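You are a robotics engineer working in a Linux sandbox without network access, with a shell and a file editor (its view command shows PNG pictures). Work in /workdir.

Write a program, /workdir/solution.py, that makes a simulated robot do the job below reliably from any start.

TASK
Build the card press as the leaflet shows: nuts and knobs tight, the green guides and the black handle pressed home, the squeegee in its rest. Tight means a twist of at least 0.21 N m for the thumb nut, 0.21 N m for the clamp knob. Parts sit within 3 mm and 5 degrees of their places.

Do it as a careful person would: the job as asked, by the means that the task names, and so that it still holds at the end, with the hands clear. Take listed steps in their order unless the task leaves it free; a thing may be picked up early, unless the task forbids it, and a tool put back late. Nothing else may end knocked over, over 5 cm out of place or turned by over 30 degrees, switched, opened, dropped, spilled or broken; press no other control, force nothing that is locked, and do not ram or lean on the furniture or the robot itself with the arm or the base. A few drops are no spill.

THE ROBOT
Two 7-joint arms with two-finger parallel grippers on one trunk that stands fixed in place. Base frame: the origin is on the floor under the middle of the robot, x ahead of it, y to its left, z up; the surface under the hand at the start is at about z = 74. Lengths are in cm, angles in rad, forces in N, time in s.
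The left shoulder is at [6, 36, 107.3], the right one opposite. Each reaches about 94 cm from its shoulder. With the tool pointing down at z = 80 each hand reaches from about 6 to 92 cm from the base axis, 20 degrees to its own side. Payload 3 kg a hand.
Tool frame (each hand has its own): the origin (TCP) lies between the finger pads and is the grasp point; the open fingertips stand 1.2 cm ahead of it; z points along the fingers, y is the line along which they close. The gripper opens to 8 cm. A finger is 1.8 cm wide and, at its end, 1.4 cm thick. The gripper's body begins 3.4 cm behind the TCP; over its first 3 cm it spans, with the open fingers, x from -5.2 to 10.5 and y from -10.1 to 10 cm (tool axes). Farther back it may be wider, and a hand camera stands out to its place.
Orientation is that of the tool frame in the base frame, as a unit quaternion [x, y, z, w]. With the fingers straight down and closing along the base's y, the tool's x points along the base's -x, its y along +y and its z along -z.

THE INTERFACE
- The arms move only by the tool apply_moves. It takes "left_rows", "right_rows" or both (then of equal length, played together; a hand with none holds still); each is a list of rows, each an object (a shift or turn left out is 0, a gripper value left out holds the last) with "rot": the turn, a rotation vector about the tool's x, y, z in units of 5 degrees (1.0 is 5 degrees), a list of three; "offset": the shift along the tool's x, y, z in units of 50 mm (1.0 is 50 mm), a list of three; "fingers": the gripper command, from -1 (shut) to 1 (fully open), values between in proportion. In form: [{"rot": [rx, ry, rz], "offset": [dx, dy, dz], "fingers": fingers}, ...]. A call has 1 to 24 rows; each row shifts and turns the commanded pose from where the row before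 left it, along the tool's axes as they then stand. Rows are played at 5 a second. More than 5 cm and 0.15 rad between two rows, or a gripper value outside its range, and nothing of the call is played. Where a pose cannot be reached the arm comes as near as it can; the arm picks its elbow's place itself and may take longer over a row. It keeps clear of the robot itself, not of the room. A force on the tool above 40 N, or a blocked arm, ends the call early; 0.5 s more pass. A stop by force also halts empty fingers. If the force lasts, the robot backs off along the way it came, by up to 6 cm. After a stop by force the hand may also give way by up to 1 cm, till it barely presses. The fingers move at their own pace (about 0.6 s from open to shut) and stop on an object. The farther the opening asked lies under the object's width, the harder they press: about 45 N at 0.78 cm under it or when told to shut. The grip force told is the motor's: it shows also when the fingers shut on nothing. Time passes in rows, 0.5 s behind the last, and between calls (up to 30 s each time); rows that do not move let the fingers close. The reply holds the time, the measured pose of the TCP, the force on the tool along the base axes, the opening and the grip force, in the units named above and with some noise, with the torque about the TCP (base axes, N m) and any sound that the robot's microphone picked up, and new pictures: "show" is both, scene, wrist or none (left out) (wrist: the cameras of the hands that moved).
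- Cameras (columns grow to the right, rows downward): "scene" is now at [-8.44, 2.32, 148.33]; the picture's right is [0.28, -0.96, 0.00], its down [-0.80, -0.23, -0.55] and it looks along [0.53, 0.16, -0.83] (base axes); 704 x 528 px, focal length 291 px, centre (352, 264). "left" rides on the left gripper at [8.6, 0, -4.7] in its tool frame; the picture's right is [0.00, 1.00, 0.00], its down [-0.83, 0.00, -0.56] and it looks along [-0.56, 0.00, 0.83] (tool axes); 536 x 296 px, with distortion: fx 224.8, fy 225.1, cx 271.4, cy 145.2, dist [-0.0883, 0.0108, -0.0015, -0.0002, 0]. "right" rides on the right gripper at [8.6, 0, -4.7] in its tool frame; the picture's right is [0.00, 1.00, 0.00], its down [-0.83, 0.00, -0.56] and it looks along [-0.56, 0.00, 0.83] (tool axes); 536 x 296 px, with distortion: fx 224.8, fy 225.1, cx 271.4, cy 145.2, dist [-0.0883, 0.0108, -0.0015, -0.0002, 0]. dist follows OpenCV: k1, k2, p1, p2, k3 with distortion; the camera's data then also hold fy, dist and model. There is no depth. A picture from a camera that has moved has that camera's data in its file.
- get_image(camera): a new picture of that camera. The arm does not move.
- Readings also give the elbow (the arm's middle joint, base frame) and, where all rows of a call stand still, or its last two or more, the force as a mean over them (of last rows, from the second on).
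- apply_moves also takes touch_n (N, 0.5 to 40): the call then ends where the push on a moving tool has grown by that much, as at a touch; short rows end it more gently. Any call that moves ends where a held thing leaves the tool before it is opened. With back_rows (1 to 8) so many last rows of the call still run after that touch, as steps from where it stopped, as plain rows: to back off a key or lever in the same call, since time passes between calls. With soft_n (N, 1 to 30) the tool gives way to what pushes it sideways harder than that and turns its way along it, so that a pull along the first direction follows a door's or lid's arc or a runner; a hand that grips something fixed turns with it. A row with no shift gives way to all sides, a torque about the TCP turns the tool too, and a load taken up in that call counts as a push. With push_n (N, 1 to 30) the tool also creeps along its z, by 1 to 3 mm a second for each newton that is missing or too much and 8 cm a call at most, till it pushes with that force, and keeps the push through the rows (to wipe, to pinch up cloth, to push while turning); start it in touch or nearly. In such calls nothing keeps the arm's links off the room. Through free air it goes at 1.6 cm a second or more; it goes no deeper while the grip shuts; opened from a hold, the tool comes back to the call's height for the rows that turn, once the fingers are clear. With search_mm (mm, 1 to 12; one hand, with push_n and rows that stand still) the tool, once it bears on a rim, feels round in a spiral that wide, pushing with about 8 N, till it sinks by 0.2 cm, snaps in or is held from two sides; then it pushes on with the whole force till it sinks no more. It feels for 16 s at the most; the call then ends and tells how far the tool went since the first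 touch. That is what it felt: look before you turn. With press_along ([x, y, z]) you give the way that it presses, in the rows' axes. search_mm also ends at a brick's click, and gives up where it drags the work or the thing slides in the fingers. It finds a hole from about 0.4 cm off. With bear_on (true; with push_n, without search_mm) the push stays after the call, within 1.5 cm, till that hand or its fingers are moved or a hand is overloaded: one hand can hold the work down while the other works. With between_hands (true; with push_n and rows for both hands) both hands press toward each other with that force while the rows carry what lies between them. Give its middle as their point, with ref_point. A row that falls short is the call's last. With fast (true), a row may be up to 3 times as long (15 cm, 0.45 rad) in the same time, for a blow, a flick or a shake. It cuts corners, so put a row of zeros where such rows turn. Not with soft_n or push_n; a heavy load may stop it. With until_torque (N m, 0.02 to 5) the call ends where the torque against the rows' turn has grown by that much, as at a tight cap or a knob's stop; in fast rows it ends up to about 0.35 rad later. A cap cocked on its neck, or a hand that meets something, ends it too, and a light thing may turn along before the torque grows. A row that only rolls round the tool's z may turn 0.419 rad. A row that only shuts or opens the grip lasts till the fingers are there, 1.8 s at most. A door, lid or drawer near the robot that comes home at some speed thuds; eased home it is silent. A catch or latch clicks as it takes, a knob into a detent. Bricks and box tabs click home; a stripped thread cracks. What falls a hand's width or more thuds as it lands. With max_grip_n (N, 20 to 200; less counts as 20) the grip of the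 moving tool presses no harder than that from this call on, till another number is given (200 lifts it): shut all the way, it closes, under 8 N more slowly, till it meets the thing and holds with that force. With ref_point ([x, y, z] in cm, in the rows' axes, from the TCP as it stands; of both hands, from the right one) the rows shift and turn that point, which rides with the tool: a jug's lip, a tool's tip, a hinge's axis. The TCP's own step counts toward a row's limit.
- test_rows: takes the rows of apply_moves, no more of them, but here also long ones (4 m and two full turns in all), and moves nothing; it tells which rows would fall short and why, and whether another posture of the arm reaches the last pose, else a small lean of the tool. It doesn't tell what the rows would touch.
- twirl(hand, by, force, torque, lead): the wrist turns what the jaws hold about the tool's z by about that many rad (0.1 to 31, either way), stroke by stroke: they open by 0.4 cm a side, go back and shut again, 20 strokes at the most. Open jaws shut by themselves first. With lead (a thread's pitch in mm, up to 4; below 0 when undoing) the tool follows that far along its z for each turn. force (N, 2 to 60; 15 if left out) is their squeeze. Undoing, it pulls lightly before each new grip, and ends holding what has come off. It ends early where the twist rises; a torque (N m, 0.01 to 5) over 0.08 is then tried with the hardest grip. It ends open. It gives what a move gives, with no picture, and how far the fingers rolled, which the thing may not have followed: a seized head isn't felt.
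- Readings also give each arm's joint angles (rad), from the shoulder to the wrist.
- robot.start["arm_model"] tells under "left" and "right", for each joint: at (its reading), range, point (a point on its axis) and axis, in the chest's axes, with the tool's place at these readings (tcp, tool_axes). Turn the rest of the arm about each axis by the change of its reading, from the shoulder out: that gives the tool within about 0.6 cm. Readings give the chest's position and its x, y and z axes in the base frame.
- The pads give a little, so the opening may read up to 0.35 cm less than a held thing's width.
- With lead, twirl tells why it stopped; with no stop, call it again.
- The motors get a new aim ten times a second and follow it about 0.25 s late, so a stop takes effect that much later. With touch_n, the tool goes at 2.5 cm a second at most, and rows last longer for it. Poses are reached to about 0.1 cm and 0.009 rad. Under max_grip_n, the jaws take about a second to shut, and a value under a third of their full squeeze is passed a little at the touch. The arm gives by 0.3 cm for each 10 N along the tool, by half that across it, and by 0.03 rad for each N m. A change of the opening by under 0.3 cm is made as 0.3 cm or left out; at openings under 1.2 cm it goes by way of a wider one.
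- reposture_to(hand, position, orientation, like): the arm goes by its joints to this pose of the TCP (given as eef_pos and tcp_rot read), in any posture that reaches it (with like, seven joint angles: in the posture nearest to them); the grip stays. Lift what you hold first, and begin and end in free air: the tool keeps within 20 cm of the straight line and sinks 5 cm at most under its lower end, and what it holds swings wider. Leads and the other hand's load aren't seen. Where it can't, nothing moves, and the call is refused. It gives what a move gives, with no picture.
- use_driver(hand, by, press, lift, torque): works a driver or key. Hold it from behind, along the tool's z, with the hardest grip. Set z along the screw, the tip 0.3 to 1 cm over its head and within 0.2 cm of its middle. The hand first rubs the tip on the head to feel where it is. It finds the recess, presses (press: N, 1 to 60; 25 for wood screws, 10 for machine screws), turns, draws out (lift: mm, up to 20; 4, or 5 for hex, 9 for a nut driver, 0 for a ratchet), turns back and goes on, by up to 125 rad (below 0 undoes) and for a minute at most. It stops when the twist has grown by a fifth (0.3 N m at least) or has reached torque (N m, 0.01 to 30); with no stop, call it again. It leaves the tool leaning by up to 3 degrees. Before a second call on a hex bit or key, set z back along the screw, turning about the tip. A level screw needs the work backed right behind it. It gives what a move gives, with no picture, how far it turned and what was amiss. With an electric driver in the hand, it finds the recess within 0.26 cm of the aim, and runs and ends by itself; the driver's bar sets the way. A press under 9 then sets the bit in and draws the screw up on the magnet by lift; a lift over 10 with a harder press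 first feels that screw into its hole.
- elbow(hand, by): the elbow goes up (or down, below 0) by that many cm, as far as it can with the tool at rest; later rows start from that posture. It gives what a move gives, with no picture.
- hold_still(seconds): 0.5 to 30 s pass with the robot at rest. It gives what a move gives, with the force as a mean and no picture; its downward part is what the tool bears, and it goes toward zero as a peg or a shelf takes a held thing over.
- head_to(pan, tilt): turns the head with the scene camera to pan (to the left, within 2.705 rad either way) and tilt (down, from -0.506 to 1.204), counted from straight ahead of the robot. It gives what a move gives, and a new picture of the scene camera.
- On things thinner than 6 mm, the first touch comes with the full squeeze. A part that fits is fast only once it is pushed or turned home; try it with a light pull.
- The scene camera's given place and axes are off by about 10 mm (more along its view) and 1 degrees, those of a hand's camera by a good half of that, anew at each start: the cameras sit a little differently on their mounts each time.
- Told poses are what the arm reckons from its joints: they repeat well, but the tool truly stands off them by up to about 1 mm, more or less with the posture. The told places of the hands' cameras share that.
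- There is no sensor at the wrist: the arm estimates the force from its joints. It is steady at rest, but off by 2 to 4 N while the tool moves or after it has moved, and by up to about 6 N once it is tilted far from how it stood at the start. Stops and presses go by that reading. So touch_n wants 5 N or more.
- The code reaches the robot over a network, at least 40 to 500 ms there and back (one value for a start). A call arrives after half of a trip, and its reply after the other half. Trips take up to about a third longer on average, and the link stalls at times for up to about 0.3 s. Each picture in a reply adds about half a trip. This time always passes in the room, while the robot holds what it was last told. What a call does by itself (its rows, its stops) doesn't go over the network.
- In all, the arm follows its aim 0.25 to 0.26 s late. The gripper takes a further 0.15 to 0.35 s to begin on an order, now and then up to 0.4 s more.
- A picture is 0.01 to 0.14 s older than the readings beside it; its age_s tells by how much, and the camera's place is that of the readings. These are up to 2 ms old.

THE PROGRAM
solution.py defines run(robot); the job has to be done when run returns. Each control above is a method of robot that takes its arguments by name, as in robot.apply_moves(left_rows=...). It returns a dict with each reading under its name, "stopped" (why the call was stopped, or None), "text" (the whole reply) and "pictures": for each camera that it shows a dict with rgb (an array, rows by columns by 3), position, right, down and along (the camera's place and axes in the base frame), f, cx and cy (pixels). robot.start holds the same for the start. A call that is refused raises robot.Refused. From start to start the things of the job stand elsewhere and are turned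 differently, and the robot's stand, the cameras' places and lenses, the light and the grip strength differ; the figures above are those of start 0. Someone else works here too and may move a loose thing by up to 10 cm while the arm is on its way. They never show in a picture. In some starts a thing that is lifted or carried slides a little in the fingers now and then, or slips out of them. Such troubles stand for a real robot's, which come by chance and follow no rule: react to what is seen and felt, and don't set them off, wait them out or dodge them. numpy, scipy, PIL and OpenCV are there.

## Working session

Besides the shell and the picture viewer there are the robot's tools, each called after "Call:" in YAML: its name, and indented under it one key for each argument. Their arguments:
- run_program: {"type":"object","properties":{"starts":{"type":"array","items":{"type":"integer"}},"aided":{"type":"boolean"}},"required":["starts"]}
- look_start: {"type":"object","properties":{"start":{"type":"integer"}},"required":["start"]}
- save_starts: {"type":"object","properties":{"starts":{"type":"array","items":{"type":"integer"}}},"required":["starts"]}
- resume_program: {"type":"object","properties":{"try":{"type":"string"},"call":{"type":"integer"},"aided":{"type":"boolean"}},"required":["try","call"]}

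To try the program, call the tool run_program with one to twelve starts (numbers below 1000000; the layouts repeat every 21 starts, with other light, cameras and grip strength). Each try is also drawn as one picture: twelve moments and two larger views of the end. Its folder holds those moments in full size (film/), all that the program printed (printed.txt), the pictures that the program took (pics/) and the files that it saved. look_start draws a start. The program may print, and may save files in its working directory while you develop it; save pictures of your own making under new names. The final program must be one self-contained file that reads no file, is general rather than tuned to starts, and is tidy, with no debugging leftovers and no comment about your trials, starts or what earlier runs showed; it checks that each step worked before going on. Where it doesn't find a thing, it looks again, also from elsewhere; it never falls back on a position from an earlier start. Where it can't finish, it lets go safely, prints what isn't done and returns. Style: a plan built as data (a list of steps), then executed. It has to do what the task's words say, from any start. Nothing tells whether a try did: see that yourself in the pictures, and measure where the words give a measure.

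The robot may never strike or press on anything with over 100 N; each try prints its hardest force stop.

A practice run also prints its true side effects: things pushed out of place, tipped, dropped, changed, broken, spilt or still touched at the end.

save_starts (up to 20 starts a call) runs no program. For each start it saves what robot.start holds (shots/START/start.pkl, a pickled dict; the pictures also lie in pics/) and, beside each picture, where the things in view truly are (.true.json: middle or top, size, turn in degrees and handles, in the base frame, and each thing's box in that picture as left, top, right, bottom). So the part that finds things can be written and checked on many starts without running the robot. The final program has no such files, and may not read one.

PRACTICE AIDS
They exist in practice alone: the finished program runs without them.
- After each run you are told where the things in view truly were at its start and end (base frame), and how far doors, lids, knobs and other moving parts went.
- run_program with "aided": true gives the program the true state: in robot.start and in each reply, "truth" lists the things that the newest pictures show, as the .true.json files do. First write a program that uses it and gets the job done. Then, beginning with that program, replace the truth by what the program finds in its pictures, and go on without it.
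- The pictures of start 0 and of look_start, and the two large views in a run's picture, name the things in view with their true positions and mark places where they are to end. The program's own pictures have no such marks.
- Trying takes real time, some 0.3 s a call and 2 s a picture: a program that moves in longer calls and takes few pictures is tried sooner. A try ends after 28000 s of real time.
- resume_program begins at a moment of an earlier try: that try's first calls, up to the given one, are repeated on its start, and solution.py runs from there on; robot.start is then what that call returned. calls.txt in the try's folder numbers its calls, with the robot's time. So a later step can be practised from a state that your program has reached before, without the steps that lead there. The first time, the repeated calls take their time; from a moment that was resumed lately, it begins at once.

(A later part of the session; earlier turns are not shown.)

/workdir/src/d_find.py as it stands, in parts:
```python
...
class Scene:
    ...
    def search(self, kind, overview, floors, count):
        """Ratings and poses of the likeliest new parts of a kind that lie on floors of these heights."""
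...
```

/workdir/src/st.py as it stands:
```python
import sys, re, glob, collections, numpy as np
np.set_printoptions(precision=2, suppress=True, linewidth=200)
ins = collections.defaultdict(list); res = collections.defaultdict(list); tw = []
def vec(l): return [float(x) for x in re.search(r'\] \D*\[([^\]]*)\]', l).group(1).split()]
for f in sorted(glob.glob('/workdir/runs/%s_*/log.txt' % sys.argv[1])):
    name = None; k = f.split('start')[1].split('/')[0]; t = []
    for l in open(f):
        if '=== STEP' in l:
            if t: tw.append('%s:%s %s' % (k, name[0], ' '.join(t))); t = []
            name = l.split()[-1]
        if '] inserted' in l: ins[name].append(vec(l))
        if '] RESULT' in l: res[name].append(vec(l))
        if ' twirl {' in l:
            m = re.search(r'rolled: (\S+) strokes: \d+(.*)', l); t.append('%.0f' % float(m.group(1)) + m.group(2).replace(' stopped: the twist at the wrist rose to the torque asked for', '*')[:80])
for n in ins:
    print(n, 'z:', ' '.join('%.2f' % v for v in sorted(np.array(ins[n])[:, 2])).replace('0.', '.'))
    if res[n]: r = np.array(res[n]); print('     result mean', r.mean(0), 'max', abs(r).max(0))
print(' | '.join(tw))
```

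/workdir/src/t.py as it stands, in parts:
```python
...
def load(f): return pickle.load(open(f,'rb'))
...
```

```bash
cd /workdir/runs && python3 ../src/st.py 015 | cut -c1-400; for k in 0 10; do awk '/=== STEP/{s=$NF} (s=="guide"||s=="handle") && /heard|inserted|searched|pressed|RESULT/' 015_start$k/log.txt | sed -e 's/ e \[.*F / F /' -e 's/ T \[.*\] w / w /' | cut -c1-190 | head -24; done; grep -h -o "heard.*" 015_*/log.txt | sed 's/ stops so.*//' | cut -c1-60 | sort | uniq -c
```

```text
block z: -.01 .00 .01 .01 .03 .04 .04 .07 .11 .12 .14 .18 .18 .26 4.26 4.26
     result mean [0.01 0.02 0.01 0.53 0.01 0.02] max [0.09 0.15 0.09 1.5  0.36 0.52]
beam z: -.03 -.02 .02 .02 .03 .03 .05
     result mean [-0.03  0.   -0.01  0.04 -0.8  -0.08] max [0.12 0.11 0.13 0.17 1.21 0.26]
cover z: -.01 -.00 -.00 .00 .02 .02 .02 .02 .03 .06 .06 .06 .07 2.41
     result mean [-0.    0.    0.03  0.17 -0.13 -0.07] max [0.1  0.15 0.12 2.83 1.26 0.9 ]
nut z: .69 .76 .77 .78 .79 .81 .81 .81 .82 .82 .85 .86 1.50 1.58
     result mean [ 0.02  0.01  0.04 -0.13  0.51  0.  ] max [0.04 0.07 0.14 0.92 1.9  0.  ]
guide z: .04 .12 .12 .12 .13 .14 .15 .17 .18 .19 .21 .22 1.05 1.07 1.08 1.13
     result mean [ 0.13  0.    0.03  0.01 -0.06  0.  ] max [0.52 0.03 0.06 0.54 0.32 0.  ]
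screen z: .12
     result mean [ 0.23 -0.01 -0.05  0.01  0.08  0.05] max [0.23 0.01 0.05 0.01 0.08 0.05]
bar z: .06
     result mean [ 0.   -0.01  0.02 -0.43 -0.15  0.13] max [0.   0.01 0.02 0.43 0.15 0.13]
knob z: .58 .66
     result mean [ 0.01 -0.04  0.06 -0.1  -0.3  -3.58] max [ 0.05  0.05  0.06  0.25  0.45 21.01]
handle z: .17
     result mean [-0.14 -0.21  0.09 -0.66  0.1   0.  ] max [0.14 0.21 0.09 0.66 0.1  0.  ]
squeegee z: 1.08
     result mean [-0.26  0.13  0.04 -0.03 -8.68  0.38] max [0.26 0.13 0.04 0.03 8.68 0.38]
0:n 12 17 11* | 0:n 12 18 16 2* | 0:k 12 19 8* | 0:k 12 17 9* | 10:n 12 16 14* | 10:n 12 17 9* | 11:n 12 18 8* | 11:n 12 18 8* | 13:n 12 18 8* | 13:n 12 17 16 2* | 4:n 12 18 10 14 4* | 4:n 12 17 10* | 7:n 12 18 11* | 7:n 12 18 16 16 8* | 9:n 12 16 10* | 9:n 12 18 8*
[270 873 1243] inserted [ 0.01 -0.04  0.04 -0.06 -0.27  0.02]
[271 879 1261]     l 5 {'push_n': 20, 'search_mm': 3} v94 [42.81 32.75 78.63] F [-2. -1.  3.] w 1.29 46 the left tool went since the first touch: [-0.05, 0.02, -0.11] heard: snap stopped in 
[271 879 1261] searched [ 0.04 -0.02 -0.07 -0.7  -0.06 -0.3 ]
[275 886 1270] pressed 0.01
[281 899 1281] RESULT guide [-0.   -0.01  0.04  0.21  0.04 -0.  ] [42.8, 32.8, 77.4]
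[315 965 1339] inserted [ 0.08  0.04  0.12  0.12 -0.17 -0.29]
[316 971 1355]     r 5 {'push_n': 20, 'search_mm': 3} v108 [38.62 28.44 78.66] F [ 2. -0. -0.] w 1.26 45 the right tool went since the first touch: [-0.03, -0.06, -0.11] heard: snap stopped 
[316 971 1355] searched [ 0.02  0.03  0.01  0.27 -0.56  0.08]
[320 978 1366] pressed 0.03
[325 988 1374] RESULT guide [-0.06 -0.    0.06  0.54 -0.26  0.  ] [38.6, 28.5, 77.4]
[359 1049 1429] inserted [-0.04 -0.02  0.12 -0.04 -0.2  -0.01]
[360 1056 1453]     l 5 {'push_n': 20, 'search_mm': 3} v122 [38.61 17.54 78.7 ] F [-1. -2.  1.] w 1.29 45 the left tool went since the first touch: [-0.06, 0.11, -0.12] heard: snap stopped i
[360 1056 1453] searched [-0.1   0.03  0.01 -0.02 -0.57 -0.1 ]
[364 1063 1463] pressed -0.01
[369 1072 1471] RESULT guide [ 0.    0.01  0.03  0.16 -0.18 -0.  ] [38.6, 17.5, 77.4]
[421 1177 1567] inserted [-0.02 -0.06  1.07  0.06 -0.23  0.09]
[422 1184 1585]     r 5 {'push_n': 20, 'search_mm': 3} v141 [42.78 13.2  78.65] F [ 2.  1. -0.] w 1.26 45 the right tool went since the first touch: [0.43, -0.07, -1.11] heard: snap stopped 
[422 1184 1585] searched [-0.18  0.39 -0.04 -0.13  0.45 -0.1 ]
[426 1191 1595] pressed 0.01
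[431 1199 1603] RESULT guide [ 0.52  0.01  0.03 -0.06  0.32  0.  ] [42.8, 13.2, 77.4]
[447 1226 1644] inserted [ 0.    0.13  0.22 -0.46  0.53 -0.03]
[448 1236 1676] searched [-0.2   0.52  0.03  0.66  0.37  1.86]
[452 1244 1688] pressed 0.0
[457 1254 1697] RESULT guide [ 0.   -0.02  0.04 -0.09  0.05 -0.  ] [42.2, 12.8, 77.4]
[271 944 1425] inserted [ 0.    0.03  0.17 -0.06 -0.04  0.22]
[272 951 1445]     r 5 {'push_n': 20, 'search_mm': 3} v93 [38.04 32.72 78.6 ] F [3. 0. 2.] w 1.26 36 the right tool went since the first touch: [0.0, -0.06, -0.16] heard: snap stopped in row
[272 951 1445] searched [-0.01  0.02 -0.01  0.4   0.6   0.01]
[276 960 1457] pressed -0.01
[281 969 1466] RESULT guide [-0.02 -0.    0.03 -0.06  0.01 -0.  ] [37.9, 32.8, 77.4]
[318 1052 1543] inserted [ 0.02  0.02  0.19 -0.01 -0.22 -0.05]
[319 1057 1557] searched [-0.05  0.05  0.17  0.02 -1.03  0.18]
[323 1065 1569]     r 15 {'touch_n': 30}  [33.83 28.5  80.23] F [ -1. -11.  26.] w 0.0 29 heard: snap
[323 1065 1569] pressed -0.01
[328 1075 1578] RESULT guide [-0.01 -0.    0.06  0.12 -0.2  -0.  ] [33.7, 28.5, 77.4]
[363 1157 1654] inserted [-0.    0.04  0.21 -0.13  0.13  0.18]
[364 1163 1672]     r 5 {'push_n': 20, 'search_mm': 3} v121 [33.75 17.46 78.61] F [ 2. -0.  1.] w 1.26 36 the right tool went since the first touch: [-0.05, -0.05, -0.13] heard: snap stopped
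[364 1163 1672] searched [-0.04  0.02  0.07  0.65 -0.16 -0.06]
[368 1172 1683] pressed 0.03
[373 1182 1692] RESULT guide [-0.01  0.02  0.05  0.02 -0.25  0.  ] [33.8, 17.5, 77.4]
[407 1255 1763] inserted [-0.02 -0.    1.13 -0.34 -0.21 -0.08]
[408 1261 1783] searched [-0.46 -0.12  0.14 -0.42  0.13 -0.06]
[412 1270 1796]     r 15 {'touch_n': 30}  [37.49 13.2  80.24] F [ 0. -3.  2.] w 0.0 28 heard: snap stopped in row 15 (right hand): the force on the tool changed by as much as was asked; the 
[412 1270 1796] pressed 0.01
[417 1280 1806] RESULT guide [ 0.52  0.01  0.04  0.04 -0.12  0.  ] [38.0, 13.2, 77.4]
      1 heard: snap
      1 heard: snap stopped in row 12 (left hand): the force on the 
      2 heard: snap stopped in row 15 (right hand): the force on the
      5 heard: snap stopped in row 5 (left hand): it sank and bears 
      7 heard: snap stopped in row 5 (right hand): it sank and bears
```

```bash
cd /workdir/runs && python3 - <<'E'
import re, glob, collections, numpy as np
g = collections.defaultdict(list); t = []; c = []
for f in glob.glob('01[1-5]_*/log.txt'):
    for l in open(f):
        m = re.search(r'\] grip (\w+) \[([^\]]*)\]', l)
        if m: g[m.group(1)].append(max(map(float, m.group(2).split())))
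        m = re.search(r'\] track (\S+)', l)
        if m: t.append(float(m.group(1)))
for k, v in g.items(): print(k, len(v), np.round(np.percentile(v, [0, 10, 50]), 2))
print(np.percentile(t, [0, 5, 20, 50, 100]))
E
grep -h "elbow" 015_*/log.txt | sed -e 's/.*w [0-9.]* [0-9]*//' | cut -c1-60 | sort | uniq -c; python3 -c "
import pickle; s=pickle.load(open('/workdir/shots/0/start.pkl','rb')); print(list(s)); print(s['arm_model']['left']['range'])"
```

```text
block 32 [0.62 0.71 0.8 ]
beam 14 [0.61 0.64 0.7 ]
cover 31 [0.63 0.66 0.72]
nut 28 [0.67 0.71 0.78]
guide 73 [0.46 0.59 0.69]
screen 2 [0.74 0.75 0.78]
bar 2 [0.71 0.72 0.77]
knob 4 [0.78 0.78 0.8 ]
handle 2 [0.73 0.74 0.76]
squeegee 2 [0.69 0.7  0.72]
[0.15  0.61  0.7   0.765 0.94 ]
     51  left hand out of reach, approached as far as the arm can: r
     30  right hand out of reach, approached as far as the arm can: 
      1 stops so far: 1, the hardest at 47 N
['stopped', 'text', 'clock', 'left_eef_pos', 'left_tcp_rot', 'left_ft_force', 'left_ft_torque', 'left_grip_width', 'left_gripper_force', 'left_joint angles', 'left_elbow', 'right_eef_pos', 'right_tcp_rot', 'right_ft_force', 'right_ft_torque', 'right_grip_width', 'right_gripper_force', 'right_joint angles', 'right_elbow', 'chest position', 'chest axes', 'head pan, tilt', 'pictures', 'arm_model']
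[[-2.86234, 2.86234], [-1.72788, 1.72788], [-2.86234, 2.86234], [0.10472, 3.03687], [-2.86234, 2.86234], [-0.57596, 3.12414], [-3.64774, 2.07694]]
```

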